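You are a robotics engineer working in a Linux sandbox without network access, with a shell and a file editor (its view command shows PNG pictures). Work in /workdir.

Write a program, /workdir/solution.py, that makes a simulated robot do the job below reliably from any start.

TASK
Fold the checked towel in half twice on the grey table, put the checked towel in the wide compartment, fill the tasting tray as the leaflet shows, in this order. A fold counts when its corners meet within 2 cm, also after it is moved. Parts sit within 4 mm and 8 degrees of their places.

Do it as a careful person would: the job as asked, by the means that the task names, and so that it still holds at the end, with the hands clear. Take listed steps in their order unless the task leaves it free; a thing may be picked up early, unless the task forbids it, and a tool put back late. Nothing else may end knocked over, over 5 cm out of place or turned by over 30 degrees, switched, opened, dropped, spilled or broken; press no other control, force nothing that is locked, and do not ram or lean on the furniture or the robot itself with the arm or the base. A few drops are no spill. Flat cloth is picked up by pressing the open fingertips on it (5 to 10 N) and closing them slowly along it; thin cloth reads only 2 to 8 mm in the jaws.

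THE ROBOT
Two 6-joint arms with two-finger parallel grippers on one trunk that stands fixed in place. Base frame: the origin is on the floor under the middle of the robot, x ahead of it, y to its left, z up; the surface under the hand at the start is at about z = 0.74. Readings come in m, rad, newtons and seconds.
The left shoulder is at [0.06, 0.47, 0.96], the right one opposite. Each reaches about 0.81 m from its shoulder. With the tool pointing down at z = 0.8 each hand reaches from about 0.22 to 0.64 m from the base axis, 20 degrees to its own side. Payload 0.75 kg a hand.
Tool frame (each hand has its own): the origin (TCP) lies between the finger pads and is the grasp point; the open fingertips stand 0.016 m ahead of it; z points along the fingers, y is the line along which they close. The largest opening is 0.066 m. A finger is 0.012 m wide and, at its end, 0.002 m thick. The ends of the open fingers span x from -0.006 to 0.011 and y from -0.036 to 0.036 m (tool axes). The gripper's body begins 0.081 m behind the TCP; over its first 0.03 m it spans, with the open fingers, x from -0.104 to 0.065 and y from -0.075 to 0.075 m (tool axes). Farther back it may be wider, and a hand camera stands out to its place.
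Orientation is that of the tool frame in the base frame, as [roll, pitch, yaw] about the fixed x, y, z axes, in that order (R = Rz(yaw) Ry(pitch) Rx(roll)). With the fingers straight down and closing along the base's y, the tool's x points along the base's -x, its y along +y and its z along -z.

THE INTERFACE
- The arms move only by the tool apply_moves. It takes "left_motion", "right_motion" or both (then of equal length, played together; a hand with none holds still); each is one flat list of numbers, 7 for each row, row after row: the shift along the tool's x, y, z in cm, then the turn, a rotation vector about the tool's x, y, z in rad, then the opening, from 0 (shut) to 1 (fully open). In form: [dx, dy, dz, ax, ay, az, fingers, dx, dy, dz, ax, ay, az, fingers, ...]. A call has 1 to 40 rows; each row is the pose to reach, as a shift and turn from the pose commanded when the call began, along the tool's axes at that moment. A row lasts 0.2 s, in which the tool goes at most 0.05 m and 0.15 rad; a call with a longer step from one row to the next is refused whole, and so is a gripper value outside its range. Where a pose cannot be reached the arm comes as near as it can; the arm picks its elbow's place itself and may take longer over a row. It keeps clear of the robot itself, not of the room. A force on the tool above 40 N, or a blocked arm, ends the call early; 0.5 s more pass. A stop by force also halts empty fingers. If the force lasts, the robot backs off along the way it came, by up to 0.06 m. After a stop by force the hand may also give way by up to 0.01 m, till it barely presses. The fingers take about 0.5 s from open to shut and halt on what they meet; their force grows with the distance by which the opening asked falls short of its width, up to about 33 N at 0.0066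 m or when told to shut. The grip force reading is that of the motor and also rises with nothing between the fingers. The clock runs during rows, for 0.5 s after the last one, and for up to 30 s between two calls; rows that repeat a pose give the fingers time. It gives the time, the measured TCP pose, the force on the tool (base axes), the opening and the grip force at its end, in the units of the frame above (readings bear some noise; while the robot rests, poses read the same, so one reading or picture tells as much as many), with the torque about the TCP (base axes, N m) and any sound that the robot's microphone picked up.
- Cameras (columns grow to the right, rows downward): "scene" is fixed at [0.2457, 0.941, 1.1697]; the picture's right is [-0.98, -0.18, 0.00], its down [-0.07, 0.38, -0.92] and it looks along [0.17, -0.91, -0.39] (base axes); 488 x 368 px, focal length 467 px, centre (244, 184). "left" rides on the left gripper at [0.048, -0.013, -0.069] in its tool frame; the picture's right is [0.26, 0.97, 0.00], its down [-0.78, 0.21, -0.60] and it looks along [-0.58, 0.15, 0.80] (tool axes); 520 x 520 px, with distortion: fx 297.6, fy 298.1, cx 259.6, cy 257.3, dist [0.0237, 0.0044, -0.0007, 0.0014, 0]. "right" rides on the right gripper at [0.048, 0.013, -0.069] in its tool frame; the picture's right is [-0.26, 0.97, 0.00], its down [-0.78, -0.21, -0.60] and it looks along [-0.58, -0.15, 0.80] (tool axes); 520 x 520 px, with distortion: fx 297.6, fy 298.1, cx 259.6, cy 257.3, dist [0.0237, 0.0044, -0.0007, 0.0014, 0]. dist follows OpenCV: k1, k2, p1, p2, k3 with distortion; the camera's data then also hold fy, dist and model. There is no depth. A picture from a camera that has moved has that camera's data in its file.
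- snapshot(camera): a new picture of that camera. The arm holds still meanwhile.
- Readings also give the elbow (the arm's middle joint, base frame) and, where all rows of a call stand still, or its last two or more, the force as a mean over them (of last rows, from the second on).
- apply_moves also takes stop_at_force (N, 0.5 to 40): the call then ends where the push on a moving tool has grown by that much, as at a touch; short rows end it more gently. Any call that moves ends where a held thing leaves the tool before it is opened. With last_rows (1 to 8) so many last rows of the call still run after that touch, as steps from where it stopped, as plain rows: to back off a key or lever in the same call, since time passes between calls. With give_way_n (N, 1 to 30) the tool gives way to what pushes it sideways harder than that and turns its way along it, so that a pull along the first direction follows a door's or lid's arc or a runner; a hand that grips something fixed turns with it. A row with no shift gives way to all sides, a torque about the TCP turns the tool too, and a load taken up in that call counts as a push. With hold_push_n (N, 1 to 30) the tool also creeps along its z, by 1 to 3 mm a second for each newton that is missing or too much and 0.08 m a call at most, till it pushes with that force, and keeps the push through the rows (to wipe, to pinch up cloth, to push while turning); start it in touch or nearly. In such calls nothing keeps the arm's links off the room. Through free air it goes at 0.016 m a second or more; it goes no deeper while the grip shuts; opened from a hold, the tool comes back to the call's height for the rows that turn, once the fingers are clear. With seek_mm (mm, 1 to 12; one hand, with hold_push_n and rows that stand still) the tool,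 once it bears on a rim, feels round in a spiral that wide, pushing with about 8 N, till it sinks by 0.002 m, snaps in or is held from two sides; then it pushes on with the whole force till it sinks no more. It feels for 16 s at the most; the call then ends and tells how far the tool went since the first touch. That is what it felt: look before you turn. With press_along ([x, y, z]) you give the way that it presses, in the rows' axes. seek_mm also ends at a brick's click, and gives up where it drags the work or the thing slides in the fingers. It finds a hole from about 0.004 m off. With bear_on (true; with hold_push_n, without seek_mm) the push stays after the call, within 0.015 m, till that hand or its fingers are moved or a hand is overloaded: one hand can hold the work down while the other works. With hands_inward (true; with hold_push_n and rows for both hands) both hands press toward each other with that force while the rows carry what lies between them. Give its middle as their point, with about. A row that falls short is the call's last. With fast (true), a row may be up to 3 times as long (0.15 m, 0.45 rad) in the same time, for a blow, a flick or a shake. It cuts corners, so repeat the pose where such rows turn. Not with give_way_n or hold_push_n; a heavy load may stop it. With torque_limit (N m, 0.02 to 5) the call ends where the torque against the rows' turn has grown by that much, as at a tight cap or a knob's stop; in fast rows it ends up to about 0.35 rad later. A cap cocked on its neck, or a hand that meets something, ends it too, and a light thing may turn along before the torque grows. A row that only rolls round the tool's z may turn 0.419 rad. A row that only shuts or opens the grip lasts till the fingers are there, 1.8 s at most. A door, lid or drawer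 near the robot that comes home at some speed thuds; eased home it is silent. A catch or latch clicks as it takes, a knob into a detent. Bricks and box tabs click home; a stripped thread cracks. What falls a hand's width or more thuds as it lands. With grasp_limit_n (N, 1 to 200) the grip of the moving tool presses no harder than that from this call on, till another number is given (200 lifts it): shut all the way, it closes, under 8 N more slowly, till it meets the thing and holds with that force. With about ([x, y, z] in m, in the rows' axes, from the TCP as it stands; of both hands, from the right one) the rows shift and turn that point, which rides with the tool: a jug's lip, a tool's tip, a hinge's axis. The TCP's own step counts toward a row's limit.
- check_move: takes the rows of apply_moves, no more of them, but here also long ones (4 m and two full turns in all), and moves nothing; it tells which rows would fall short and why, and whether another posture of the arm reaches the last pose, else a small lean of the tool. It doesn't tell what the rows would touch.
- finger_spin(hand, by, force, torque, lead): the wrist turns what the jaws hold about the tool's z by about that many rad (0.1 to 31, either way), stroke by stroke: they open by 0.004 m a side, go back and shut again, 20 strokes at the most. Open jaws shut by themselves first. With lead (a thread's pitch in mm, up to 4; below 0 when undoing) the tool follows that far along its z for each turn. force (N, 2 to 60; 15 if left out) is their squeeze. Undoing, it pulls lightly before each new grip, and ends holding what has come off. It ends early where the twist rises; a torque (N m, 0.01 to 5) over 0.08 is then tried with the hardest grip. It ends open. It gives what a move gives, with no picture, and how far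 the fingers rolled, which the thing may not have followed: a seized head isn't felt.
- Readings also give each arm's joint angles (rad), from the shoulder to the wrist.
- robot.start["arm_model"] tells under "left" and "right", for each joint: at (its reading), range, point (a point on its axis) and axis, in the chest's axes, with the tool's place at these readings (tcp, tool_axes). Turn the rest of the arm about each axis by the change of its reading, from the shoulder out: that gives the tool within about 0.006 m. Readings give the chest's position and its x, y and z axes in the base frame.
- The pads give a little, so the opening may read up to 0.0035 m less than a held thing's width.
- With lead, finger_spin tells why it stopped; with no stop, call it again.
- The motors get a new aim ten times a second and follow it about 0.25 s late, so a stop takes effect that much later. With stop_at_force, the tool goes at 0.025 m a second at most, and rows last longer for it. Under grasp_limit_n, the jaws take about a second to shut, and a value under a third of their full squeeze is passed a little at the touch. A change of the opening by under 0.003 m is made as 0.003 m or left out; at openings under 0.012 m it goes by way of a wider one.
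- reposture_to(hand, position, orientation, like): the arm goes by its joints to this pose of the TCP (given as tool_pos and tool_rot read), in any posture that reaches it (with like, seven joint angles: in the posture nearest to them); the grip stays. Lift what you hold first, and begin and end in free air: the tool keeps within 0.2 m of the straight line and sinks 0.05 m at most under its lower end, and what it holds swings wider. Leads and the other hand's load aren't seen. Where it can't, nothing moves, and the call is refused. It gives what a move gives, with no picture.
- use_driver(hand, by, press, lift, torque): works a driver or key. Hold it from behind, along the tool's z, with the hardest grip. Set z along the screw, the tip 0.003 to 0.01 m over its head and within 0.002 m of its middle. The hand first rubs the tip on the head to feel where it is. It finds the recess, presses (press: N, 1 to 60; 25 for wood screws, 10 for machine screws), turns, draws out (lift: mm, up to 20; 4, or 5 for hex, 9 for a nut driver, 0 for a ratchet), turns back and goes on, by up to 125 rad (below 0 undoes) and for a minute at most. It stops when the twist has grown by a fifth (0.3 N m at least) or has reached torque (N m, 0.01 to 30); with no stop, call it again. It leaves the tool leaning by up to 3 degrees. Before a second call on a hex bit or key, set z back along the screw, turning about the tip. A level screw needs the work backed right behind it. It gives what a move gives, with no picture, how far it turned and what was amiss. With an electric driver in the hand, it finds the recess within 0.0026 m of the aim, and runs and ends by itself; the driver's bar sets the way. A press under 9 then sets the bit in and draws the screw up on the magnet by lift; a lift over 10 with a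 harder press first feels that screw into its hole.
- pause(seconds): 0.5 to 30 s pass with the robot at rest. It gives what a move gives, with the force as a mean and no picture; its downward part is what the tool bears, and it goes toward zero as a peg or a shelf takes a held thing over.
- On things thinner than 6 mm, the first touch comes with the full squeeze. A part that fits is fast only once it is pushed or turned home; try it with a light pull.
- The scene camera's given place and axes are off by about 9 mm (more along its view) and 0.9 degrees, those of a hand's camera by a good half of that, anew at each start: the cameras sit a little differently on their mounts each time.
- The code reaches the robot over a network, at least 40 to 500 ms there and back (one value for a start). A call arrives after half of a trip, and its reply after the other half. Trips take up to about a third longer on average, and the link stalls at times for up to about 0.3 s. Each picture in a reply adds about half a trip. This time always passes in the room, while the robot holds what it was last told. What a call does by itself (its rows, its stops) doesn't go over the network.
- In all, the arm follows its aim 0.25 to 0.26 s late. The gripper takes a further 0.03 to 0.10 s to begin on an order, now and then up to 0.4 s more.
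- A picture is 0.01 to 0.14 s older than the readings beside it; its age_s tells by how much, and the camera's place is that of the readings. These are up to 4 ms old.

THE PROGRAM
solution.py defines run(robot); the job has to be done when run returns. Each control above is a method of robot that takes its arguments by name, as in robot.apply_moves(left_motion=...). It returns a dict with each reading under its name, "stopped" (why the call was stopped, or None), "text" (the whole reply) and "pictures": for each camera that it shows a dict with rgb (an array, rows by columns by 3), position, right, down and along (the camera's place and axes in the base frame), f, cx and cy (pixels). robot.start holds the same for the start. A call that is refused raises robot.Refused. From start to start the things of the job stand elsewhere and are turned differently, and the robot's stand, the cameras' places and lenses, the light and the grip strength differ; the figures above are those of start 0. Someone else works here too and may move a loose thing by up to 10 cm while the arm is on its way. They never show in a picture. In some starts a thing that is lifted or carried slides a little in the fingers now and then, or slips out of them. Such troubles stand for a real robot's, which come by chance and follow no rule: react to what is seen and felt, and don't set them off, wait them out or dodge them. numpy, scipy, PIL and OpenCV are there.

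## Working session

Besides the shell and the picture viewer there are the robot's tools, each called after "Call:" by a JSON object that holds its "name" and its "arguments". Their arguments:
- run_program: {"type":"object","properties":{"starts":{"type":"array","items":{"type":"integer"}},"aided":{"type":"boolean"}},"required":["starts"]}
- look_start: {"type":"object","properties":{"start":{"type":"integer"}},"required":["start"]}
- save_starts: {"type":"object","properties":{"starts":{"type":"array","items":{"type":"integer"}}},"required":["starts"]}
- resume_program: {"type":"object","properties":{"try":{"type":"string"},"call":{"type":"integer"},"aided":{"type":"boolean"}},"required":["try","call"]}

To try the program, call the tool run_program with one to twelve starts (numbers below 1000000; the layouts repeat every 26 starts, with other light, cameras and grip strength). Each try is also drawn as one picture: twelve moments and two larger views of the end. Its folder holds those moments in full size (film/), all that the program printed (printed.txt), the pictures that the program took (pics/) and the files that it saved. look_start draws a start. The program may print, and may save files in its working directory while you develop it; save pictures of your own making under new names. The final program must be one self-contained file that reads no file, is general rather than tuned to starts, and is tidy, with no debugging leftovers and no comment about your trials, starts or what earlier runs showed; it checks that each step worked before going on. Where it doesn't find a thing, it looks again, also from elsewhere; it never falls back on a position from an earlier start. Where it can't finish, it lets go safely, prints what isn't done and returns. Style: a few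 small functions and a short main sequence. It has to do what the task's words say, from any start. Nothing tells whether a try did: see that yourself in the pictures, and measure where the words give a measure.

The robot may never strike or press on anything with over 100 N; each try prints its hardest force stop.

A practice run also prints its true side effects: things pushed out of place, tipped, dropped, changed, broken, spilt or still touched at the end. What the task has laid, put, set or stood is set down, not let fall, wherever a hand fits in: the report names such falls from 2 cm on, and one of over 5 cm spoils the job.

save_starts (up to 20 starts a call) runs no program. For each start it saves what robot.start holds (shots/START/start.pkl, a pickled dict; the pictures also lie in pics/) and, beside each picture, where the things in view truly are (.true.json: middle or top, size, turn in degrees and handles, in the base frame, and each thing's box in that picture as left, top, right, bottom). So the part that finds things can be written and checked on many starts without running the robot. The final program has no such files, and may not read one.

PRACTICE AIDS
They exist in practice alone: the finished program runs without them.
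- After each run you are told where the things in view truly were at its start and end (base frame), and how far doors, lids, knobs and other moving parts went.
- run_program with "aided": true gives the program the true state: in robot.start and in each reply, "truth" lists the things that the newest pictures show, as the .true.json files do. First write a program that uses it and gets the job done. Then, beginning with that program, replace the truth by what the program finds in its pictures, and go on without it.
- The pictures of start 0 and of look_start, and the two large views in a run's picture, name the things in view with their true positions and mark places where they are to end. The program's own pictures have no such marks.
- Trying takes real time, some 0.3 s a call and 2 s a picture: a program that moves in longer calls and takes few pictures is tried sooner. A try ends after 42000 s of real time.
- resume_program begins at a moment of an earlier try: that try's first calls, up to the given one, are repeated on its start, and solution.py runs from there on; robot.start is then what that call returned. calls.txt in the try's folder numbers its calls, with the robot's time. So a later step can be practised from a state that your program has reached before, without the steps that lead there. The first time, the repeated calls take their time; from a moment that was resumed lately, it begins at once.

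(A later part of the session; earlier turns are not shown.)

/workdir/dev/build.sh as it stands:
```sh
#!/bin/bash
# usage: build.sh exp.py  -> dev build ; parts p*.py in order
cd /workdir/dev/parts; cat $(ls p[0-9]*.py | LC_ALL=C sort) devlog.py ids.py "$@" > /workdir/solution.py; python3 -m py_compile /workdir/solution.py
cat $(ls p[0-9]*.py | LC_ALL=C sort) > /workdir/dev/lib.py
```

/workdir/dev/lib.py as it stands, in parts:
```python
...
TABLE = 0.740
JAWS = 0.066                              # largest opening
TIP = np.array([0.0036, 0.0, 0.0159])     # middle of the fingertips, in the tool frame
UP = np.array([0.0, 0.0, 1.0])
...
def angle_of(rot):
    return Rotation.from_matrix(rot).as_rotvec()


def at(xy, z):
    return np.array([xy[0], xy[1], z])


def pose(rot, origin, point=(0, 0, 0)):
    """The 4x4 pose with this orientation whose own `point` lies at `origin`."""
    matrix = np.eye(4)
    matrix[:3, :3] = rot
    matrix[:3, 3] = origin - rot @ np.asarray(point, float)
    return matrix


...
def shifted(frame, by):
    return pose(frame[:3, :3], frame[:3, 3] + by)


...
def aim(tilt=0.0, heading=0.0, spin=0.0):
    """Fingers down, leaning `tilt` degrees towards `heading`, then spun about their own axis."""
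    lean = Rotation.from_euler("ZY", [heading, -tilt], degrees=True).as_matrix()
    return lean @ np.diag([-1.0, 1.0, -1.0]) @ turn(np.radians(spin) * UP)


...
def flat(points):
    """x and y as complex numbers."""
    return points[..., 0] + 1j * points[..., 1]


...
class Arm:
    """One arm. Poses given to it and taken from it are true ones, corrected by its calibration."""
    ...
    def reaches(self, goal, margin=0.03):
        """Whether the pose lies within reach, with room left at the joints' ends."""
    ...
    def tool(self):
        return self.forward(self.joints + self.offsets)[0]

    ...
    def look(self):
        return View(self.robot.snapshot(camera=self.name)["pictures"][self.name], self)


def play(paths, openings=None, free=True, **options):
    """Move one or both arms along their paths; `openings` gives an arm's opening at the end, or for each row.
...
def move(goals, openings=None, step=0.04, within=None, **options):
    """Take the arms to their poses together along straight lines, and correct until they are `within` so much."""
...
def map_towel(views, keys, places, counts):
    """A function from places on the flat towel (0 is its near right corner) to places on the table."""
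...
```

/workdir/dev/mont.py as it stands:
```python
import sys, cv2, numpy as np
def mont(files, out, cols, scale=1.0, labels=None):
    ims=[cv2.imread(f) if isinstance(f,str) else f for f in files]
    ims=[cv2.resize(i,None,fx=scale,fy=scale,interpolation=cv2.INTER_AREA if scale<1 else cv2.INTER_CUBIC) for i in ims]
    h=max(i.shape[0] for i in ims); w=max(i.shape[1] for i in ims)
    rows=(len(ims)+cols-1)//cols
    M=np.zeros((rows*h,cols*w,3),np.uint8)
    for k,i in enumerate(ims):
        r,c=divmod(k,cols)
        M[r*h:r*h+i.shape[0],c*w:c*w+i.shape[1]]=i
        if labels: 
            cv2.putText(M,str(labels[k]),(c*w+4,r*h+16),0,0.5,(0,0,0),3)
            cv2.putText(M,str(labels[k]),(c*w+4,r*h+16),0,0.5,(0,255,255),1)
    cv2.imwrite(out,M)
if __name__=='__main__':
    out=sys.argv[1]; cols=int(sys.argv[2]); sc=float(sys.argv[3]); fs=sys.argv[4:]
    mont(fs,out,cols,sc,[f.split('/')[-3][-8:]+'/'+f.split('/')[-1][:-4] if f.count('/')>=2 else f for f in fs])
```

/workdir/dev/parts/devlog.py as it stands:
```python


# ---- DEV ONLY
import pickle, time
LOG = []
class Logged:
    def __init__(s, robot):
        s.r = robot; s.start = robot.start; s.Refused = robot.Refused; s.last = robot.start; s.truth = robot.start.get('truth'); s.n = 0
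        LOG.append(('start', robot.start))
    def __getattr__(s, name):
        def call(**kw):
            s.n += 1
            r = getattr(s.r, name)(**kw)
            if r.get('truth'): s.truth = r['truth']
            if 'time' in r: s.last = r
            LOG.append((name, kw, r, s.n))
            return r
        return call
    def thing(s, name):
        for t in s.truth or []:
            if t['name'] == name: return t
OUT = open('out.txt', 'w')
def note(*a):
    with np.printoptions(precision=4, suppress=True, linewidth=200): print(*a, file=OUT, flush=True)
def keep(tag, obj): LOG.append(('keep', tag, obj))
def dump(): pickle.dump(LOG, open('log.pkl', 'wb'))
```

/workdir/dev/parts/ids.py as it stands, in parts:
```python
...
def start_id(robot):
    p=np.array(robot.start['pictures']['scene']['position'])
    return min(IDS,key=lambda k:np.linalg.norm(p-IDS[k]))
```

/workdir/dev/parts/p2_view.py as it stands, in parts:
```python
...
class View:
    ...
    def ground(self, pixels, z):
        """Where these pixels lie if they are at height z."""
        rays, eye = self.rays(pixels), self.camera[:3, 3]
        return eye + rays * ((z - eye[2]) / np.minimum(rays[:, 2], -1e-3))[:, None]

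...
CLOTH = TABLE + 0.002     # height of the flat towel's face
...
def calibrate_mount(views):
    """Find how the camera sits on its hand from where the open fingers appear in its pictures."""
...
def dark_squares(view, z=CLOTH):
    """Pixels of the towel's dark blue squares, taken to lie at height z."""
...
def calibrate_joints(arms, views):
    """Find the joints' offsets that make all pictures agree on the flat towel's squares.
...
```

View /workdir/dev/m.png

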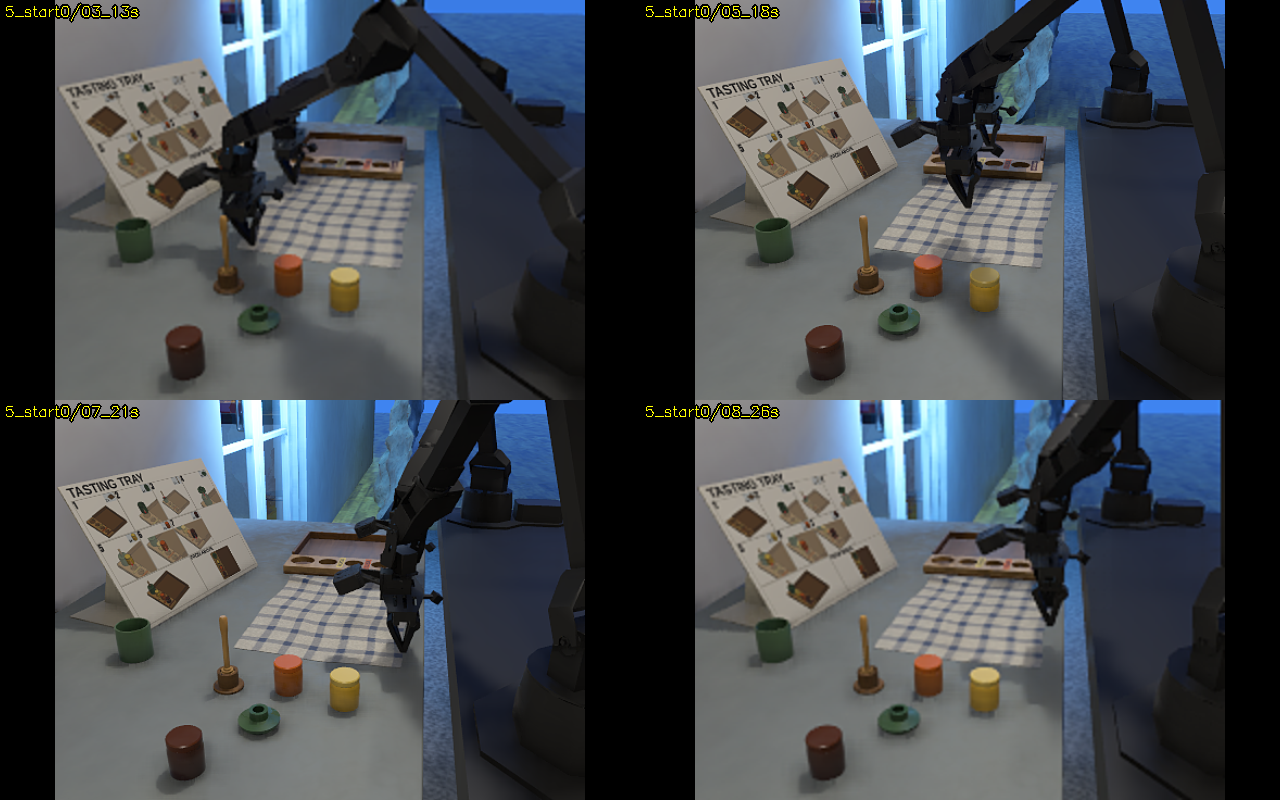

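```bash
cd /workdir/dev; cat > parts/p4_survey.py <<'EOF'


def survey_towel(arms):
    """Look at the towel from several sides with both hands, calibrate the arms on it, and map it."""
    def look_from(tilt, heading, ahead, aside, z):
        goals = {arm: pose(aim(tilt, -arm.side * heading), at([centre.real + ahead, centre.imag + arm.side * aside], z))
                 for arm in arms}
        move(goals)
        return [arm.look() for arm in arms]

    centre = 0.45 + 0j
    views = look_from(-15, 0, -0.12, 0.14, 1.0)
    spots = np.concatenate([flat(view.ground(dark_squares(view), CLOTH)) for view in views])
    if len(spots) > 10:
        centre = np.clip(np.median(spots.real), 0.36, 0.54) + 1j * np.clip(np.median(spots.imag), -0.05, 0.05)
    for station in ((-10, -25, -0.10, 0.12, 0.91), (25, 30, -0.08, 0.13, 0.90), (-10, 95, 0.03, 0.22, 0.94),
                    (20, 75, -0.04, 0.36, 0.95), (-20, 30, -0.06, 0.15, 0.93)):
        views += look_from(*station)
    for arm in arms:
        calibrate_mount([view for view in views if view.arm is arm])
    sheet = map_towel(views, *calibrate_joints(arms, views))
    for arm in arms:
        arm.goal = arm.tool
    return sheet
EOF
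cat > parts/exp4.py <<'EOF'
def xyz(c, z): return np.array([c.real, c.imag, z])
def tw(robot, tag):
    t = robot.thing('checked towel'); note(tag, robot.last['time'], {k: v for k, v in t.items() if k in ('own_corners', 'top_z', 'lies_open') or 'fold' in k})
def pinch(robot, goals, opening, force, rows):
    move({a: shifted(g, .012*UP) for a, g in goals.items()}, {a: opening for a in goals}, within=.001)
    note('hover err', [1000*(a.tool[:3,3]-a.goal[:3,3]) for a in goals], [np.degrees(angle_of(a.tool[:3,:3]@a.goal[:3,:3].T)) for a in goals], robot.last['time'])
    move(goals, step=.004, free=False)
    note('touch', [a.tip for a in goals], [a.force for a in goals])
    r = play({a: [g]*8 for a, g in goals.items()}, free=False, hold_push_n=force)
    note('press', r['stopped'], [a.tip for a in goals], [a.force for a in goals], [np.degrees(angle_of(a.tool[:3,:3]@a.goal[:3,:3].T)) for a in goals]); note(r['text'][:300])
    for k in range(3):
        n = max(3, int(rows*max(a.width for a in goals)/JAWS/opening))
        r = play({a: [a.goal]*(n+3) for a in goals}, {a: np.r_[np.linspace(a.width/JAWS, 0, n+1)[1:], 0, 0, 0] for a in goals}, free=False, hold_push_n=force)
        note('close', r['stopped'], [a.width for a in goals], [a.tip for a in goals], [a.force for a in goals])
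        if not r['stopped']: break
def run(robot):
    sid = start_id(robot); robot = Logged(robot)
    arms = L, R = Arm(robot, 'left'), Arm(robot, 'right')
    opening, force, rows, inset = {0:(1,7,15,.06), 1:(.6,7,12,.06), 2:(.4,7,10,.06), 3:(1,10,15,.06), 4:(.6,10,12,.06), 5:(.6,5,12,.06), 6:(.6,7,5,.06), 7:(.6,7,30,.06),
        8:(.6,7,12,.03), 9:(.6,7,12,.09), 10:(.8,7,15,.08), 11:(.3,7,10,.08)}[sid]
    note(sid, opening, force, rows, inset)
    try:
        sheet = survey_towel(arms); keep('calib', {a.name: (a.offsets, a.remount) for a in arms}); tw(robot, 'start')
        note('corners', sheet(np.array([0,.3,.3+.4j,.4j])))
        goals = {a: pose(aim(0, -90*a.side), xyz(sheet(.15+.2j+a.side*(.2-inset)*1j), TABLE+.001), TIP) for a in arms}
        note([a.reaches(g) for a, g in goals.items()])
        move({a: shifted(g, .15*UP) for a, g in goals.items()})
        pinch(robot, goals, opening, force, rows)
        L.look(); R.look()
        for z in (.04, .18):
            r = move({a: shifted(g, z*UP) for a, g in goals.items()}, step=.015); robot.snapshot(camera='scene'); note('lift', r['stopped'], [a.width for a in arms]); tw(robot, 'lift')
        L.look(); R.look()
        cx = goals[L][0,3]
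        # lay: go out, then come back down towards the robot
        for dx, z in ((.08,.18), (.06,.135), (0,.07), (-.075,.012)):
            r = move({a: shifted(g, np.array([dx, 0, z])) for a, g in goals.items()}, step=.012); robot.snapshot(camera='scene'); tw(robot, 'lay')
        play({a: [a.goal]*5 for a in arms}, {a: .4 for a in arms})
        move({a: shifted(a.goal, .13*UP) for a in arms}, step=.02); L.look(); R.look(); robot.snapshot(camera='scene'); tw(robot, 'end')
    finally:
        dump()
EOF
./build.sh exp4.py; cat parts/ids.py | cut -c1-200
```

```text
IDS = {0: [0.246, 0.941, 1.17], 1: [0.327, -0.906, 1.271], 2: [-0.005, 1.133, 1.133], 3: [0.135, -0.912, 1.114], 4: [0.132, -0.934, 1.073], 5: [0.235, -0.98, 1.276], 6: [-0.022, -1.181, 1.261], 7: [0.
def start_id(robot):
    p=np.array(robot.start['pictures']['scene']['position'])
    return min(IDS,key=lambda k:np.linalg.norm(p-IDS[k]))
```

Call:
{"name": "run_program", "arguments": {"starts": [0,1,2,3,4,5,6,7,8,9,10,11], "aided": true}}

```text
start 0: the program ran to its end; ended at 61 s after 48 calls; force stops 0; side effects: none; picture: runs/007_start0/film.png
truly, at the start (base frame, m): checked towel middle [0.386, 0.019, 0.741], its own corners [[0.231, -0.188, 0.741], [0.532, -0.186, 0.741], [0.535, 0.216, 0.741], [0.233, 0.214, 0.742]], 100% lying open; grey table top [0.585, -0.05, 0.74], turned -90.0 degrees; wide compartment top [0.41, -0.396, 0.748], turned -90.0 degrees; honey pot middle [0.7, 0.238, 0.77], turned 88.0 degrees; honey dipper middle [0.509, 0.302, 0.803], turned -83.0 degrees; pot lid middle [0.434, 0.385, 0.753], turned 16.0 degrees; pale honey jar middle [0.325, 0.314, 0.765], turned 99.0 degrees; amber honey jar middle [0.415, 0.292, 0.765], turned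 18.0 degrees; dark honey jar middle [0.494, 0.485, 0.765], turned 90.0 degrees; tasting tray middle [0.41, -0.355, 0.755], turned -90.0 degrees; dipper stand middle [0.509, 0.302, 0.755], turned -83.0 degrees
truly, at the end (base frame, m): checked towel middle [0.357, 0.022, 0.744], its own corners [[0.416, -0.19, 0.741], [0.446, -0.129, 0.743], [0.434, 0.208, 0.745], [0.428, 0.212, 0.741]], 50% lying open; grey table top [0.585, -0.05, 0.74], turned -90.0 degrees; wide compartment top [0.41, -0.396, 0.748], turned -90.0 degrees; honey pot middle [0.7, 0.238, 0.77], turned 88.0 degrees; honey dipper middle [0.509, 0.302, 0.803], turned -83.0 degrees; pot lid middle [0.434, 0.385, 0.753], turned 16.0 degrees; pale honey jar middle [0.325, 0.314, 0.765], turned 99.0 degrees; amber honey jar middle [0.415, 0.292, 0.765], turned 18.0 degrees; dark honey jar middle [0.494, 0.485, 0.765], turned 90.0 degrees; dipper stand middle [0.509, 0.302, 0.755], turned -83.0 degrees; tasting tray middle [0.41, -0.355, 0.755], turned -90.0 degrees

start 1: the program crashed; ended at 62 s after 40 calls; force stops 0; side effects: market towel is still touched; picture: runs/007_start1/film.png
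truly, at the start (base frame, m): checked towel middle [0.48, 0.02, 0.741], its own corners [[0.328, -0.19, 0.741], [0.629, -0.183, 0.741], [0.625, 0.22, 0.741], [0.324, 0.213, 0.742]], 100% lying open; grey table top [0.585, -0.05, 0.74], turned -90.0 degrees; wide compartment top [0.41, -0.396, 0.748], turned -90.0 degrees; honey pot middle [0.614, 0.449, 0.77], turned -18.0 degrees; honey dipper middle [0.644, 0.265, 0.803], turned -70.0 degrees; pot lid middle [0.452, 0.298, 0.753], turned -119.0 degrees; pale honey jar middle [0.333, 0.37, 0.765], turned 72.0 degrees; amber honey jar middle [0.756, 0.31, 0.765], turned 130.0 degrees; dark honey jar middle [0.284, 0.282, 0.765], turned 132.0 degrees; tasting tray middle [0.41, -0.355, 0.755], turned -90.0 degrees; folded teal t-shirt middle [0.44, 1.047, 0.771], turned -89.0 degrees
truly, at the end (base frame, m): checked towel middle [0.52, 0.089, 0.778], its own corners [[0.359, -0.037, 0.741], [0.64, -0.051, 0.741], [0.544, 0.219, 0.75], [0.525, 0.227, 0.75]], 43% lying open; grey table top [0.585, -0.05, 0.74], turned -90.0 degrees; wide compartment top [0.41, -0.396, 0.748], turned -90.0 degrees; honey pot middle [0.614, 0.449, 0.77], turned -18.0 degrees; pot lid middle [0.452, 0.298, 0.753], turned -119.0 degrees; amber honey jar middle [0.756, 0.31, 0.765], turned 130.0 degrees; dark honey jar middle [0.284, 0.282, 0.765], turned 132.0 degrees; dipper stand middle [0.644, 0.265, 0.755], turned -70.0 degrees; tray leaflet middle [0.79, -0.156, 0.873], turned -77.0 degrees; tasting tray middle [0.41, -0.355, 0.755], turned -90.0 degrees
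Traceback (most recent call last):
  File "solution.py", line 656, in run
    r = move({a: shifted(g, np.array([dx, 0, z])) for a, g in goals.items()}, step=.012); robot.snapshot(camera='scene'); tw(robot, 'lay')
  File "solution.py", line 237, in move
    reply = play({arm: between(arm.goal, goal, count) + [goal] for arm, goal in goals.items()}, openings, **options)
  File "solution.py", line 221, in play
    reply = arm.robot.apply_moves(**rows, **options)
  File "solution.py", line 603, in call
    r = getattr(s.r, name)(**kw)
Refused: row 1 steps farther than a row can; nothing moved

start 2: the program ran to its end; ended at 68 s after 49 calls; force stops 0; side effects: none; picture: runs/007_start2/film.png
truly, at the start (base frame, m): checked towel middle [0.42, 0.031, 0.741], its own corners [[0.262, -0.174, 0.741], [0.563, -0.177, 0.741], [0.572, 0.226, 0.741], [0.27, 0.229, 0.742]], 100% lying open; grey table top [0.585, -0.05, 0.74], turned -90.0 degrees; wide compartment top [0.41, -0.396, 0.748], turned -90.0 degrees; honey pot middle [0.365, 0.304, 0.77], turned -171.0 degrees; honey dipper middle [0.666, 0.231, 0.803], turned -117.0 degrees; pot lid middle [0.309, 0.447, 0.753], turned 61.0 degrees; pale honey jar middle [0.483, 0.307, 0.765], turned 149.0 degrees; amber honey jar middle [0.667, 0.34, 0.765], turned 56.0 degrees; dark honey jar middle [0.457, 0.492, 0.765], turned 52.0 degrees; tasting tray middle [0.41, -0.355, 0.755], turned -90.0 degrees; folded teal t-shirt middle [0.44, 1.047, 0.771], turned -89.0 degrees; folded teal t-shirt middle [0.432, 1.05, 0.75], turned -91.0 degrees
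truly, at the end (base frame, m): checked towel middle [0.429, 0.033, 0.741], its own corners [[0.279, -0.175, 0.741], [0.574, -0.17, 0.741], [0.573, 0.231, 0.741], [0.279, 0.227, 0.742]], 100% lying open; grey table top [0.585, -0.05, 0.74], turned -90.0 degrees; wide compartment top [0.41, -0.396, 0.748], turned -90.0 degrees; honey pot middle [0.365, 0.304, 0.77], turned -171.0 degrees; honey dipper middle [0.666, 0.231, 0.803], turned -117.0 degrees; pot lid middle [0.309, 0.447, 0.753], turned 61.0 degrees; pale honey jar middle [0.483, 0.307, 0.765], turned 149.0 degrees; amber honey jar middle [0.667, 0.34, 0.765], turned 56.0 degrees; dark honey jar middle [0.457, 0.492, 0.765], turned 52.0 degrees; tasting tray middle [0.41, -0.355, 0.755], turned -90.0 degrees; dipper stand middle [0.666, 0.231, 0.755], turned -117.0 degrees

start 3: the program ran to its end; ended at 72 s after 48 calls; force stops 0; side effects: none; picture: runs/007_start3/film.png
truly, at the start (base frame, m): checked towel middle [0.488, 0.018, 0.741], its own corners [[0.335, -0.191, 0.741], [0.637, -0.185, 0.741], [0.634, 0.217, 0.741], [0.333, 0.212, 0.742]], 100% lying open; grey table top [0.635, -0.05, 0.74], turned -90.0 degrees; wide compartment top [0.46, -0.396, 0.748], turned -90.0 degrees; honey pot middle [0.486, 0.451, 0.77], turned 77.0 degrees; honey dipper middle [0.536, 0.269, 0.803], turned -107.0 degrees; pot lid middle [0.63, 0.417, 0.753], turned 37.0 degrees; pale honey jar middle [0.763, 0.255, 0.765], turned -23.0 degrees; amber honey jar middle [0.444, 0.35, 0.765], turned -157.0 degrees; dark honey jar middle [0.79, 0.327, 0.765], turned 4.0 degrees; dipper stand middle [0.536, 0.269, 0.755], turned -107.0 degrees; tasting tray middle [0.46, -0.355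, 0.755], turned -90.0 degrees
truly, at the end (base frame, m): checked towel middle [0.47, 0.017, 0.743], its own corners [[0.518, -0.201, 0.741], [0.559, -0.168, 0.746], [0.541, 0.217, 0.741], [0.516, 0.193, 0.741]], 56% lying open; grey table top [0.635, -0.05, 0.74], turned -90.0 degrees; wide compartment top [0.46, -0.396, 0.748], turned -90.0 degrees; honey pot middle [0.486, 0.451, 0.77], turned 77.0 degrees; honey dipper middle [0.536, 0.269, 0.803], turned -107.0 degrees; pot lid middle [0.63, 0.417, 0.753], turned 37.0 degrees; pale honey jar middle [0.763, 0.255, 0.765], turned -23.0 degrees; amber honey jar middle [0.444, 0.35, 0.765], turned -157.0 degrees; dark honey jar middle [0.79, 0.327, 0.765], turned 4.0 degrees; dipper stand middle [0.536, 0.269, 0.755], turned -107.0 degrees; tasting tray middle [0.46, -0.355, 0.755], turned -90.0 degrees; tray leaflet middle [0.826, -0.063, 0.873], turned -93.0 degrees

start 4: the program crashed; ended at 51 s after 36 calls; force stops 0; side effects: market towel is still touched; picture: runs/007_start4/film.png
truly, at the start (base frame, m): checked towel middle [0.462, 0.022, 0.741], its own corners [[0.3, -0.18, 0.741], [0.601, -0.188, 0.741], [0.617, 0.215, 0.741], [0.316, 0.223, 0.742]], 100% lying open; grey table top [0.585, -0.05, 0.74], turned -90.0 degrees; wide compartment top [0.41, -0.396, 0.748], turned -90.0 degrees; honey pot middle [0.474, 0.424, 0.77], turned -62.0 degrees; honey dipper middle [0.674, 0.144, 0.803], turned -103.0 degrees; pot lid middle [0.487, 0.31, 0.753], turned 34.0 degrees; pale honey jar middle [0.394, 0.392, 0.765], turned -95.0 degrees; amber honey jar middle [0.397, 0.304, 0.765], turned -113.0 degrees; dark honey jar middle [0.296, 0.408, 0.765], turned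 -2.0 degrees; dipper stand middle [0.674, 0.144, 0.755], turned -103.0 degrees; tasting tray middle [0.41, -0.355, 0.755], turned -90.0 degrees
truly, at the end (base frame, m): checked towel middle [0.461, 0.024, 0.853], its own corners [[0.417, -0.156, 0.777], [0.444, -0.165, 0.779], [0.484, 0.209, 0.78], [0.465, 0.216, 0.779]], 9% lying open; grey table top [0.585, -0.05, 0.74], turned -90.0 degrees; wide compartment top [0.41, -0.396, 0.748], turned -90.0 degrees; honey pot middle [0.474, 0.424, 0.77], turned -62.0 degrees; honey dipper middle [0.674, 0.144, 0.803], turned -103.0 degrees; pot lid middle [0.487, 0.31, 0.753], turned 34.0 degrees; pale honey jar middle [0.394, 0.392, 0.765], turned -95.0 degrees; amber honey jar middle [0.397, 0.304, 0.765], turned -113.0 degrees; dark honey jar middle [0.296, 0.408, 0.765], turned -2.0 degrees; dipper stand middle [0.674, 0.144, 0.755], turned -103.0 degrees; tray leaflet middle [0.728, -0.188, 0.873], turned -89.0 degrees; tasting tray middle [0.41, -0.355, 0.755], turned -90.0 degrees
Traceback (most recent call last):
  File "solution.py", line 656, in run
    r = move({a: shifted(g, np.array([dx, 0, z])) for a, g in goals.items()}, step=.012); robot.snapshot(camera='scene'); tw(robot, 'lay')
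  File "solution.py", line 237, in move
    reply = play({arm: between(arm.goal, goal, count) + [goal] for arm, goal in goals.items()}, openings, **options)
  File "solution.py", line 221, in play
    reply = arm.robot.apply_moves(**rows, **options)
  File "solution.py", line 603, in call
    r = getattr(s.r, name)(**kw)
Refused: row 8 steps farther than a row can; nothing moved

start 5: the program crashed; ended at 47 s after 36 calls; force stops 0; side effects: market towel is still touched; picture: runs/007_start5/film.png
truly, at the start (base frame, m): checked towel middle [0.514, -0.023, 0.741], its own corners [[0.365, -0.235, 0.741], [0.666, -0.224, 0.741], [0.657, 0.178, 0.741], [0.356, 0.168, 0.742]], 100% lying open; grey table top [0.635, -0.1, 0.74], turned -90.0 degrees; wide compartment top [0.46, -0.446, 0.748], turned -90.0 degrees; honey pot middle [0.649, 0.358, 0.77], turned 107.0 degrees; honey dipper middle [0.721, 0.198, 0.803], turned -127.0 degrees; pot lid middle [0.458, 0.286, 0.753], turned 85.0 degrees; pale honey jar middle [0.402, 0.378, 0.765], turned -133.0 degrees; amber honey jar middle [0.536, 0.369, 0.765], turned -144.0 degrees; dark honey jar middle [0.325, 0.239, 0.765], turned 150.0 degrees; tasting tray middle [0.46, -0.405, 0.755], turned -90.0 degrees
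truly, at the end (base frame, m): checked towel middle [0.512, -0.021, 0.856], its own corners [[0.493, -0.224, 0.779], [0.512, -0.218, 0.78], [0.526, 0.165, 0.787], [0.499, 0.173, 0.789]], 9% lying open; grey table top [0.635, -0.1, 0.74], turned -90.0 degrees; wide compartment top [0.46, -0.446, 0.748], turned -90.0 degrees; honey dipper middle [0.721, 0.198, 0.803], turned -127.0 degrees; pot lid middle [0.458, 0.286, 0.753], turned 85.0 degrees; pale honey jar middle [0.402, 0.378, 0.765], turned -133.0 degrees; amber honey jar middle [0.536, 0.369, 0.765], turned -144.0 degrees; dark honey jar middle [0.325, 0.239, 0.765], turned 150.0 degrees; dipper stand middle [0.721, 0.198, 0.755], turned -127.0 degrees; tasting tray middle [0.46, -0.405, 0.755], turned -90.0 degrees; tray leaflet middle [0.802, -0.264, 0.873], turned -85.0 degrees
Traceback (most recent call last):
  File "solution.py", line 656, in run
    r = move({a: shifted(g, np.array([dx, 0, z])) for a, g in goals.items()}, step=.012); robot.snapshot(camera='scene'); tw(robot, 'lay')
  File "solution.py", line 237, in move
    reply = play({arm: between(arm.goal, goal, count) + [goal] for arm, goal in goals.items()}, openings, **options)
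  File "solution.py", line 221, in play
    reply = arm.robot.apply_moves(**rows, **options)
  File "solution.py", line 603, in call
    r = getattr(s.r, name)(**kw)
Refused: row 1 steps farther than a row can; nothing moved

start 6: the program crashed; ended at 10 s after 10 calls; force stops 0; side effects: none; picture: runs/007_start6/film.png
truly, at the start (base frame, m): checked towel middle [0.556, 0.013, 0.741], its own corners [[0.4, -0.194, 0.741], [0.701, -0.193, 0.741], [0.706, 0.209, 0.741], [0.404, 0.209, 0.742]], 100% lying open; grey table top [0.685, -0.05, 0.74], turned -90.0 degrees; wide compartment top [0.51, -0.396, 0.748], turned -90.0 degrees; honey pot middle [0.712, 0.362, 0.77], turned -171.0 degrees; honey dipper middle [0.719, 0.259, 0.803], turned -101.0 degrees; pot lid middle [0.537, 0.307, 0.753], turned -68.0 degrees; pale honey jar middle [0.455, 0.451, 0.765], turned -21.0 degrees; amber honey jar middle [0.452, 0.299, 0.765], turned -83.0 degrees; dark honey jar middle [0.384, 0.385, 0.765], turned -101.0 degrees; tasting tray middle [0.51, -0.355, 0.755], turned -90.0 degrees
truly, at the end (base frame, m): checked towel middle [0.556, 0.013, 0.741], its own corners [[0.4, -0.194, 0.741], [0.701, -0.193, 0.741], [0.706, 0.209, 0.741], [0.404, 0.209, 0.742]], 100% lying open; grey table top [0.685, -0.05, 0.74], turned -90.0 degrees; wide compartment top [0.51, -0.396, 0.748], turned -90.0 degrees; honey pot middle [0.712, 0.362, 0.77], turned -171.0 degrees; honey dipper middle [0.719, 0.259, 0.803], turned -101.0 degrees; pot lid middle [0.537, 0.307, 0.753], turned -68.0 degrees; pale honey jar middle [0.455, 0.451, 0.765], turned -21.0 degrees; amber honey jar middle [0.452, 0.299, 0.765], turned -83.0 degrees; dark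 honey jar middle [0.384, 0.385, 0.765], turned -101.0 degrees; tasting tray middle [0.51, -0.355, 0.755], turned -90.0 degrees; dipper stand middle [0.719, 0.259, 0.755], turned -101.0 degrees; tray leaflet middle [0.866, -0.03, 0.873], turned -73.0 degrees
Traceback (most recent call last):
  File "solution.py", line 643, in run
    sheet = survey_towel(arms); keep('calib', {a.name: (a.offsets, a.remount) for a in arms}); tw(robot, 'start')
  File "solution.py", line 584, in survey_towel
    views += look_from(*station)
             ~~~~~~~~~^^^^^^^^^^
  File "solution.py", line 574, in look_from
    move(goals)
    ~~~~^^^^^^^
  File "solution.py", line 237, in move
    reply = play({arm: between(arm.goal, goal, count) + [goal] for arm, goal in goals.items()}, openings, **options)
  File "solution.py", line 221, in play
    reply = arm.robot.apply_moves(**rows, **options)
  File "solution.py", line 603, in call
    r = getattr(s.r, name)(**kw)
Refused: row 10 steps farther than a row can; nothing moved

start 7: the program ran to its end; ended at 94 s after 48 calls; force stops 0; side effects: none; picture: runs/007_start7/film.png
truly, at the start (base frame, m): checked towel middle [0.385, 0.02, 0.741], its own corners [[0.222, -0.181, 0.741], [0.523, -0.191, 0.741], [0.541, 0.211, 0.741], [0.24, 0.221, 0.742]], 100% lying open; grey table top [0.585, -0.05, 0.74], turned -90.0 degrees; wide compartment top [0.41, -0.396, 0.748], turned -90.0 degrees; honey pot middle [0.682, 0.295, 0.77], turned -131.0 degrees; honey dipper middle [0.577, 0.281, 0.803], turned -73.0 degrees; pot lid middle [0.525, 0.463, 0.753], turned 140.0 degrees; pale honey jar middle [0.265, 0.456, 0.765], turned -29.0 degrees; amber honey jar middle [0.281, 0.349, 0.765], turned -156.0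 degrees; dark honey jar middle [0.52, 0.371, 0.765], turned 172.0 degrees; tasting tray middle [0.41, -0.355, 0.755], turned -90.0 degrees; tray leaflet middle [0.746, -0.07, 0.873], turned -106.0 degrees; folded teal t-shirt middle [0.44, 1.047, 0.771], turned -89.0 degrees; folded teal t-shirt middle [0.432, 1.05, 0.75], turned -91.0 degrees
truly, at the end (base frame, m): checked towel middle [0.368, 0.021, 0.745], its own corners [[0.386, -0.17, 0.741], [0.425, -0.163, 0.741], [0.452, 0.213, 0.742], [0.44, 0.208, 0.741]], 50% lying open; grey table top [0.585, -0.05, 0.74], turned -90.0 degrees; wide compartment top [0.41, -0.396, 0.748], turned -90.0 degrees; honey pot middle [0.682, 0.295, 0.77], turned -131.0 degrees; honey dipper middle [0.577, 0.281, 0.803], turned -73.0 degrees; pot lid middle [0.525, 0.463, 0.753], turned 140.0 degrees; pale honey jar middle [0.265, 0.456, 0.765], turned -29.0 degrees; amber honey jar middle [0.281, 0.349, 0.765], turned -156.0 degrees; dark honey jar middle [0.52, 0.371, 0.765], turned 172.0 degrees; tasting tray middle [0.41, -0.355, 0.755], turned -90.0 degrees; dipper stand middle [0.577, 0.281, 0.755], turned -73.0 degrees; tray leaflet middle [0.746, -0.07, 0.873], turned -106.0 degrees

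start 8: the program ran to its end; ended at 63 s after 48 calls; force stops 0; side effects: none; picture: runs/007_start8/film.png
truly, at the start (base frame, m): checked towel middle [0.38, 0.028, 0.741], its own corners [[0.225, -0.179, 0.741], [0.526, -0.177, 0.741], [0.529, 0.225, 0.741], [0.227, 0.223, 0.742]], 100% lying open; grey table top [0.585, -0.05, 0.74], turned -90.0 degrees; wide compartment top [0.41, -0.396, 0.748], turned -90.0 degrees; honey pot middle [0.63, 0.374, 0.77], turned 82.0 degrees; honey dipper middle [0.668, 0.259, 0.803], turned -72.0 degrees; pot lid middle [0.385, 0.382, 0.753], turned -141.0 degrees; pale honey jar middle [0.503, 0.323, 0.765], turned 35.0 degrees; amber honey jar middle [0.291, 0.337, 0.765], turned -97.0 degrees; dark honey jar middle [0.299, 0.424, 0.765], turned 160.0 degrees; tasting tray middle [0.41, -0.355, 0.755], turned -90.0 degrees; folded teal t-shirt middle [0.44, 1.047, 0.771], turned -89.0 degrees; folded teal t-shirt middle [0.432, 1.05, 0.75], turned -91.0 degrees
truly, at the end (base frame, m): checked towel middle [0.362, 0.027, 0.742], its own corners [[0.425, -0.183, 0.741], [0.437, -0.176, 0.743], [0.438, 0.225, 0.741], [0.431, 0.218, 0.741]], 54% lying open; grey table top [0.585, -0.05, 0.74], turned -90.0 degrees; wide compartment top [0.41, -0.396, 0.748], turned -90.0 degrees; honey pot middle [0.63, 0.374, 0.77], turned 82.0 degrees; honey dipper middle [0.668, 0.259, 0.803], turned -72.0 degrees; pot lid middle [0.385, 0.382, 0.753], turned -141.0 degrees; pale honey jar middle [0.503, 0.323, 0.765], turned 35.0 degrees; amber honey jar middle [0.291, 0.337, 0.765], turned -97.0 degrees; dark honey jar middle [0.299, 0.424, 0.765], turned 160.0 degrees; tasting tray middle [0.41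, -0.355, 0.755], turned -90.0 degrees; dipper stand middle [0.668, 0.259, 0.755], turned -72.0 degrees

start 9: the program crashed; ended at 53 s after 32 calls; force stops 0; side effects: market towel is still touched; picture: runs/007_start9/film.png
truly, at the start (base frame, m): checked towel middle [0.492, 0.026, 0.741], its own corners [[0.342, -0.185, 0.741], [0.644, -0.175, 0.741], [0.635, 0.227, 0.741], [0.334, 0.217, 0.742]], 100% lying open; grey table top [0.635, -0.05, 0.74], turned -90.0 degrees; wide compartment top [0.46, -0.396, 0.748], turned -90.0 degrees; honey pot middle [0.457, 0.305, 0.77], turned 117.0 degrees; honey dipper middle [0.745, 0.237, 0.803], turned -91.0 degrees; pot lid middle [0.557, 0.351, 0.753], turned 171.0 degrees; pale honey jar middle [0.63, 0.435, 0.765], turned 59.0 degrees; amber honey jar middle [0.382, 0.456, 0.765], turned -79.0 degrees; dark honey jar middle [0.334, 0.383, 0.765], turned -154.0 degrees; tasting tray middle [0.46, -0.355, 0.755], turned -90.0 degrees; dipper stand middle [0.745, 0.237, 0.755], turned -91.0 degrees
truly, at the end (base frame, m): checked towel middle [0.506, 0.028, 0.741], its own corners [[0.376, -0.191, 0.741], [0.667, -0.162, 0.741], [0.634, 0.237, 0.741], [0.334, 0.207, 0.742]], 100% lying open; grey table top [0.635, -0.05, 0.74], turned -90.0 degrees; wide compartment top [0.46, -0.396, 0.748], turned -90.0 degrees; honey pot middle [0.457, 0.305, 0.77], turned 117.0 degrees; honey dipper middle [0.745, 0.237, 0.803], turned -91.0 degrees; dipper stand middle [0.745, 0.237, 0.755], turned -91.0 degrees; tasting tray middle [0.46, -0.355, 0.755], turned -90.0 degrees; tray leaflet middle [0.782, -0.237, 0.873], turned -83.0 degrees
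Traceback (most recent call last):
  File "solution.py", line 651, in run
    r = move({a: shifted(g, z*UP) for a, g in goals.items()}, step=.015); robot.snapshot(camera='scene'); note('lift', r['stopped'], [a.width for a in arms]); tw(robot, 'lift')
  File "solution.py", line 237, in move
    reply = play({arm: between(arm.goal, goal, count) + [goal] for arm, goal in goals.items()}, openings, **options)
  File "solution.py", line 221, in play
    reply = arm.robot.apply_moves(**rows, **options)
  File "solution.py", line 603, in call
    r = getattr(s.r, name)(**kw)
Refused: row 1 steps farther than a row can; nothing moved

start 10: the program ran to its end; ended at 72 s after 50 calls; force stops 0; side effects: none; picture: runs/007_start10/film.png
truly, at the start (base frame, m): checked towel middle [0.452, 0.021, 0.741], its own corners [[0.284, -0.176, 0.741], [0.585, -0.193, 0.741], [0.613, 0.209, 0.741], [0.312, 0.226, 0.742]], 100% lying open; grey table top [0.585, -0.05, 0.74], turned -90.0 degrees; wide compartment top [0.41, -0.396, 0.748], turned -90.0 degrees; honey pot middle [0.518, 0.412, 0.77], turned 23.0 degrees; honey dipper middle [0.709, 0.218, 0.803], turned -79.0 degrees; pot lid middle [0.411, 0.337, 0.753], turned -27.0 degrees; pale honey jar middle [0.432, 0.421, 0.765], turned -64.0 degrees; amber honey jar middle [0.3, 0.295, 0.765], turned 69.0 degrees; dark honey jar middle [0.354, 0.461, 0.765], turned -122.0 degrees; tasting tray middle [0.41, -0.355, 0.755], turned -90.0 degrees
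truly, at the end (base frame, m): checked towel middle [0.437, 0.014, 0.746], its own corners [[0.442, -0.167, 0.741], [0.469, -0.166, 0.741], [0.516, 0.135, 0.749], [0.519, 0.19, 0.741]], 46% lying open; grey table top [0.585, -0.05, 0.74], turned -90.0 degrees; wide compartment top [0.41, -0.396, 0.748], turned -90.0 degrees; honey pot middle [0.518, 0.412, 0.77], turned 23.0 degrees; honey dipper middle [0.709, 0.218, 0.803], turned -79.0 degrees; pot lid middle [0.411, 0.337, 0.753], turned -27.0 degrees; pale honey jar middle [0.432, 0.421, 0.765], turned -64.0 degrees; amber honey jar middle [0.3, 0.295, 0.765], turned 69.0 degrees; dark honey jar middle [0.354, 0.461, 0.765], turned -122.0 degrees; tasting tray middle [0.41, -0.355, 0.755], turned -90.0 degrees; dipper stand middle [0.709, 0.218, 0.755], turned -79.0 degrees; tray leaflet middle [0.76, -0.054, 0.873], turned -89.0 degrees

start 11: the program ran to its end; ended at 66 s after 47 calls; force stops 0; side effects: none; picture: runs/007_start11/film.png
truly, at the start (base frame, m): checked towel middle [0.427, 0.018, 0.741], its own corners [[0.266, -0.185, 0.741], [0.568, -0.191, 0.741], [0.581, 0.211, 0.741], [0.28, 0.217, 0.742]], 100% lying open; grey table top [0.585, -0.05, 0.74], turned -90.0 degrees; wide compartment top [0.41, -0.396, 0.748], turned -90.0 degrees; honey pot middle [0.707, 0.265, 0.77], turned 35.0 degrees; honey dipper middle [0.589, 0.307, 0.803], turned -94.0 degrees; pot lid middle [0.451, 0.29, 0.753], turned -8.0 degrees; pale honey jar middle [0.381, 0.463, 0.765], turned -114.0 degrees; amber honey jar middle [0.36, 0.35, 0.765], turned 134.0 degrees; dark honey jar middle [0.257, 0.417, 0.765], turned 152.0 degrees; dipper stand middle [0.589, 0.307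, 0.755], turned -94.0 degrees; tasting tray middle [0.41, -0.355, 0.755], turned -90.0 degrees; tray leaflet middle [0.73, -0.164, 0.873], turned -95.0 degrees
truly, at the end (base frame, m): checked towel middle [0.434, 0.016, 0.741], its own corners [[0.271, -0.184, 0.741], [0.571, -0.194, 0.741], [0.59, 0.207, 0.741], [0.291, 0.218, 0.742]], 100% lying open; grey table top [0.585, -0.05, 0.74], turned -90.0 degrees; wide compartment top [0.41, -0.396, 0.748], turned -90.0 degrees; honey pot middle [0.707, 0.265, 0.77], turned 35.0 degrees; honey dipper middle [0.589, 0.307, 0.803], turned -94.0 degrees; pot lid middle [0.451, 0.29, 0.753], turned -8.0 degrees; pale honey jar middle [0.381, 0.463, 0.765], turned -114.0 degrees; amber honey jar middle [0.36, 0.35, 0.765], turned 134.0 degrees; dark honey jar middle [0.257, 0.417, 0.765], turned 152.0 degrees; tasting tray middle [0.41, -0.355, 0.755], turned -90.0 degrees; dipper stand middle [0.589, 0.307, 0.755], turned -94.0 degrees; tray leaflet middle [0.73, -0.164, 0.873], turned -95.0 degrees
```

```bash
cd /workdir/runs; for s in 0 2 9; do cut -c1-260 007_start$s/out.txt | grep -v '^lay\|^start\|^corn'; done; for s in 1 3 4 5 7 8 10 11; do head -1 007_start$s/out.txt; grep '^close\|^lift None\|^lift [a-z]' 007_start$s/out.txt | cut -c1-90; done
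```

```text
0 1 7 15 0.06
[True, True]
hover err [array([-1.6851,  1.199 , -1.2135]), array([-0.0378,  0.2058, -0.264 ])] [array([0.1468, 0.3763, 0.077 ]), array([-0.1935,  0.0188,  0.38  ])] 29.0
touch [array([0.3869, 0.1541, 0.7449]), array([ 0.3782, -0.1257,  0.7426])] [array([-3.8,  3.8,  3. ]), array([-0.9, -1.6,  7.5])]
press None [array([0.3877, 0.1535, 0.7443]), array([ 0.3785, -0.1256,  0.7425])] [array([ 3.6, -3.5,  8.9]), array([-3.4, -3.2, 10. ])] [array([-0.5357, -0.4635, -0.2943]), array([ 0.0044, -0.0927, -0.2627])]
time: 32.9
left_tool_pos: [0.3897, 0.1587, 0.7565]
left_tool_rot: [3.129, -0.037, 1.525]
left_contact_force: [3.6, -3.5, 8.9]
left_mean force: [2.08, -1.73, 11.21]
left_moment: [0.03, 0.27, -0.05]
left_grip_width: 0.066
left_gripper_force: 0.1
left_joint angles: [0.771, 0.674, 0.0, 1.632, -0.047, 0.
close None [0.0028, 0.0023] [array([0.3845, 0.1519, 0.7444]), array([ 0.3783, -0.1235,  0.7425])] [array([-0.5, -1. , 10.7]), array([-3.1, -1.6, 10.6])]
lift None [0.0028, 0.0023]
lift 43.7 {'top_z': 0.8, 'own_corners': [[0.271, -0.187, 0.741], [0.485, -0.18, 0.741], [0.494, 0.213, 0.741], [0.274, 0.214, 0.742]], 'lies_open': 0.75}
lift None [0.0028, 0.0023]
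lift 46.6 {'top_z': 0.939, 'own_corners': [[0.366, -0.188, 0.809], [0.388, -0.123, 0.785], [0.41, 0.2, 0.797], [0.376, 0.211, 0.798]], 'lies_open': 0.12}
end 60.8 {'top_z': 0.77, 'own_corners': [[0.416, -0.19, 0.741], [0.446, -0.129, 0.743], [0.434, 0.208, 0.745], [0.428, 0.212, 0.741]], 'lies_open': 0.5}
2 0.4 7 10 0.06
[True, True]
hover err [array([-0.1958, -0.0263, -0.2231]), array([-1.8191, -0.086 , -1.5751])] [array([-0.0271,  0.0816,  0.3658]), array([0.0441, 0.3373, 0.3238])] 33.7
touch [array([0.4236, 0.1716, 0.7411]), array([ 0.4172, -0.1088,  0.7443])] [array([-1.8,  1. ,  4. ]), array([-3.7, -4.7,  3.7])]
press None [array([0.4245, 0.171 , 0.7407]), array([ 0.4191, -0.1066,  0.7424])] [array([-3.2,  3.4,  8.3]), array([-3.7, -3.8,  8.7])] [array([ 0.0272, -0.1063, -0.1424]), array([ 0.423 , -0.6539,  0.1413])]
time: 37.7
left_tool_pos: [0.4222, 0.1709, 0.7581]
left_tool_rot: [-3.131, -0.018, 1.49]
left_contact_force: [-3.2, 3.4, 8.3]
left_mean force: [-4.26, 3.28, 10.76]
left_moment: [-0.11, -0.02, -0.04]
left_grip_width: 0.0261
left_gripper_force: 0.5
left_joint angles: [0.695, 0.714, 0.0, 1.543, -0.01, 
close stopped in row 8 (left hand): the held thing left the tool; the commanded pose is now the measured one [0.0056, 0.0059] [array([0.4233, 0.1695, 0.7409]), array([ 0.4187, -0.1049,  0.7428])] [array([-2.5,  1.3,  2. ]), array([-2.1, -3.1,  1.2])]
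close None [0.0014, 0.0] [array([0.4243, 0.1689, 0.7408]), array([ 0.4226, -0.1004,  0.7423])] [array([-1. ,  1.5,  8.8]), array([-2.2, -2.3, 10.5])]
lift None [0.0, 0.0]
lift 49.3 {'top_z': 0.748, 'own_corners': [[0.279, -0.175, 0.741], [0.574, -0.17, 0.741], [0.573, 0.231, 0.741], [0.279, 0.227, 0.742]], 'lies_open': 1.0}
lift None [0.0, 0.0]
lift 52.4 {'top_z': 0.748, 'own_corners': [[0.279, -0.175, 0.741], [0.574, -0.17, 0.741], [0.573, 0.231, 0.741], [0.279, 0.227, 0.742]], 'lies_open': 1.0}
end 67.4 {'top_z': 0.748, 'own_corners': [[0.279, -0.175, 0.741], [0.574, -0.17, 0.741], [0.573, 0.231, 0.741], [0.279, 0.227, 0.742]], 'lies_open': 1.0}
9 0.6 7 12 0.09
[True, True]
hover err [array([4.5327, 5.3807, 1.368 ]), array([ 4.0818, -7.8468, -4.1799])] [array([ 0.0887, -0.1822,  0.9056]), array([-0.6432,  0.1241, -0.547 ])] 39.4
touch [array([0.5004, 0.1426, 0.753 ]), array([ 0.5029, -0.0901,  0.7495])] [array([-0.4, 13.9, 18.6]), array([ -7.4, -20.7, -16.2])]
press None [array([0.4994, 0.1483, 0.7537]), array([ 0.5102, -0.082 ,  0.7445])] [array([ 8. ,  8.6, 12.3]), array([-18.8, -30.1,   3.9])] [array([ 0.3331, -0.04  ,  1.9409]), array([ 1.1981, -1.7325, -0.0775])]
time: 43.4
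left_tool_pos: [0.4957, 0.1427, 0.7668]
left_tool_rot: [3.128, -0.046, 1.54]
left_contact_force: [8.0, 8.6, 12.3]
left_mean force: [4.46, 10.91, 11.47]
left_moment: [-2.94, 0.06, 0.21]
left_grip_width: 0.0391
left_gripper_force: 0.0
left_joint angles: [0.66, 0.929, 0.0, 1.075, -0.049, 1.1
close None [0.0, 0.0] [array([0.5011, 0.1498, 0.7545]), array([ 0.5148, -0.0781,  0.744 ])] [array([ 2.1, 13.4, 10.4]), array([-12.8, -25.2,   8.9])]
lift None [0.0, 0.0]
lift 51.8 {'top_z': 0.742, 'own_corners': [[0.376, -0.191, 0.741], [0.667, -0.162, 0.741], [0.634, 0.237, 0.741], [0.334, 0.207, 0.742]], 'lies_open': 1.0}
1 0.6 7 12 0.06
close None [0.0018, 0.0] [array([0.4824, 0.1596, 0.7429]), array([ 0.4874, -0.1141,  0.742
lift None [0.0018, 0.0]
lift None [0.0018, 0.0]
3 1 10 15 0.06
close None [0.0025, 0.0022] [array([0.4893, 0.1517, 0.7434]), array([ 0.4861, -0.1187,  0.
lift None [0.0023, 0.0022]
lift None [0.0023, 0.0022]
4 0.6 10 12 0.06
close None [0.002, 0.0018] [array([0.4783, 0.156 , 0.7446]), array([ 0.4647, -0.116 ,  0.7
lift None [0.002, 0.0018]
lift None [0.002, 0.0018]
5 0.6 5 12 0.06
close None [0.0022, 0.0018] [array([0.5283, 0.1172, 0.7438]), array([ 0.5322, -0.1601,  0.
lift None [0.0022, 0.0018]
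lift None [0.0022, 0.0018]
7 0.6 7 30 0.06
close None [0.0093, 0.0021] [array([0.384 , 0.1581, 0.7412]), array([ 0.3749, -0.1152,  0.
lift None [0.0018, 0.0021]
lift None [0.0018, 0.0021]
8 0.6 7 12 0.03
close None [0.0019, 0.0019] [array([0.3835, 0.1995, 0.7435]), array([ 0.3823, -0.1329,  0.
lift None [0.0019, 0.0019]
lift None [0.0019, 0.0019]
10 0.8 7 15 0.08
close stopped in row 12 (left hand): the held thing left the tool; the commanded pose is n
close stopped in row 2 (left hand): the held thing left the tool; the commanded pose is no
close None [0.0019, 0.0019] [array([0.4751, 0.1403, 0.7444]), array([ 0.4618, -0.0836,  0.
lift None [0.0019, 0.0019]
lift None [0.0019, 0.0019]
11 0.3 7 10 0.08
close None [0.0019, 0.0016] [array([0.4383, 0.1355, 0.7424]), array([ 0.4299, -0.0956,  0.
lift None [0.0, 0.0]
lift None [0.0, 0.0]
```

```bash
cd /workdir/runs; ls 007_start8/pics | tr '\n' ' '; python3 ../dev/mont.py ../dev/m.png 4 0.8 $(ls 007_start8/pics/*scene.png | tail -7) $(ls 007_start8/pics/*right.png | tail -1) $(ls 007_start0/pics/*scene.png | tail -7)  $(ls 007_start0/pics/*right.png | tail -1)
```

```text
000_left.json 000_left.png 000_right.json 000_right.png 000_scene.json 000_scene.png 002_left.json 002_left.png 003_right.json 003_right.png 006_left.json 006_left.png 007_right.json 007_right.png 009_left.json 009_left.png 010_right.json 010_right.png 013_left.json 013_left.png 014_right.json 014_right.png 016_left.json 016_left.png 017_right.json 017_right.png 020_left.json 020_left.png 021_right.json 021_right.png 034_left.json 034_left.png 035_right.json 035_right.png 037_scene.json 037_scene.png 039_scene.json 039_scene.png 040_left.json 040_left.png 041_right.json 041_right.png 043_scene.json 043_scene.png 045_scene.json 045_scene.png 047_scene.json 047_scene.png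 049_scene.json 049_scene.png 053_left.json 053_left.png 054_right.json 054_right.png 055_scene.json 055_scene.png 
```

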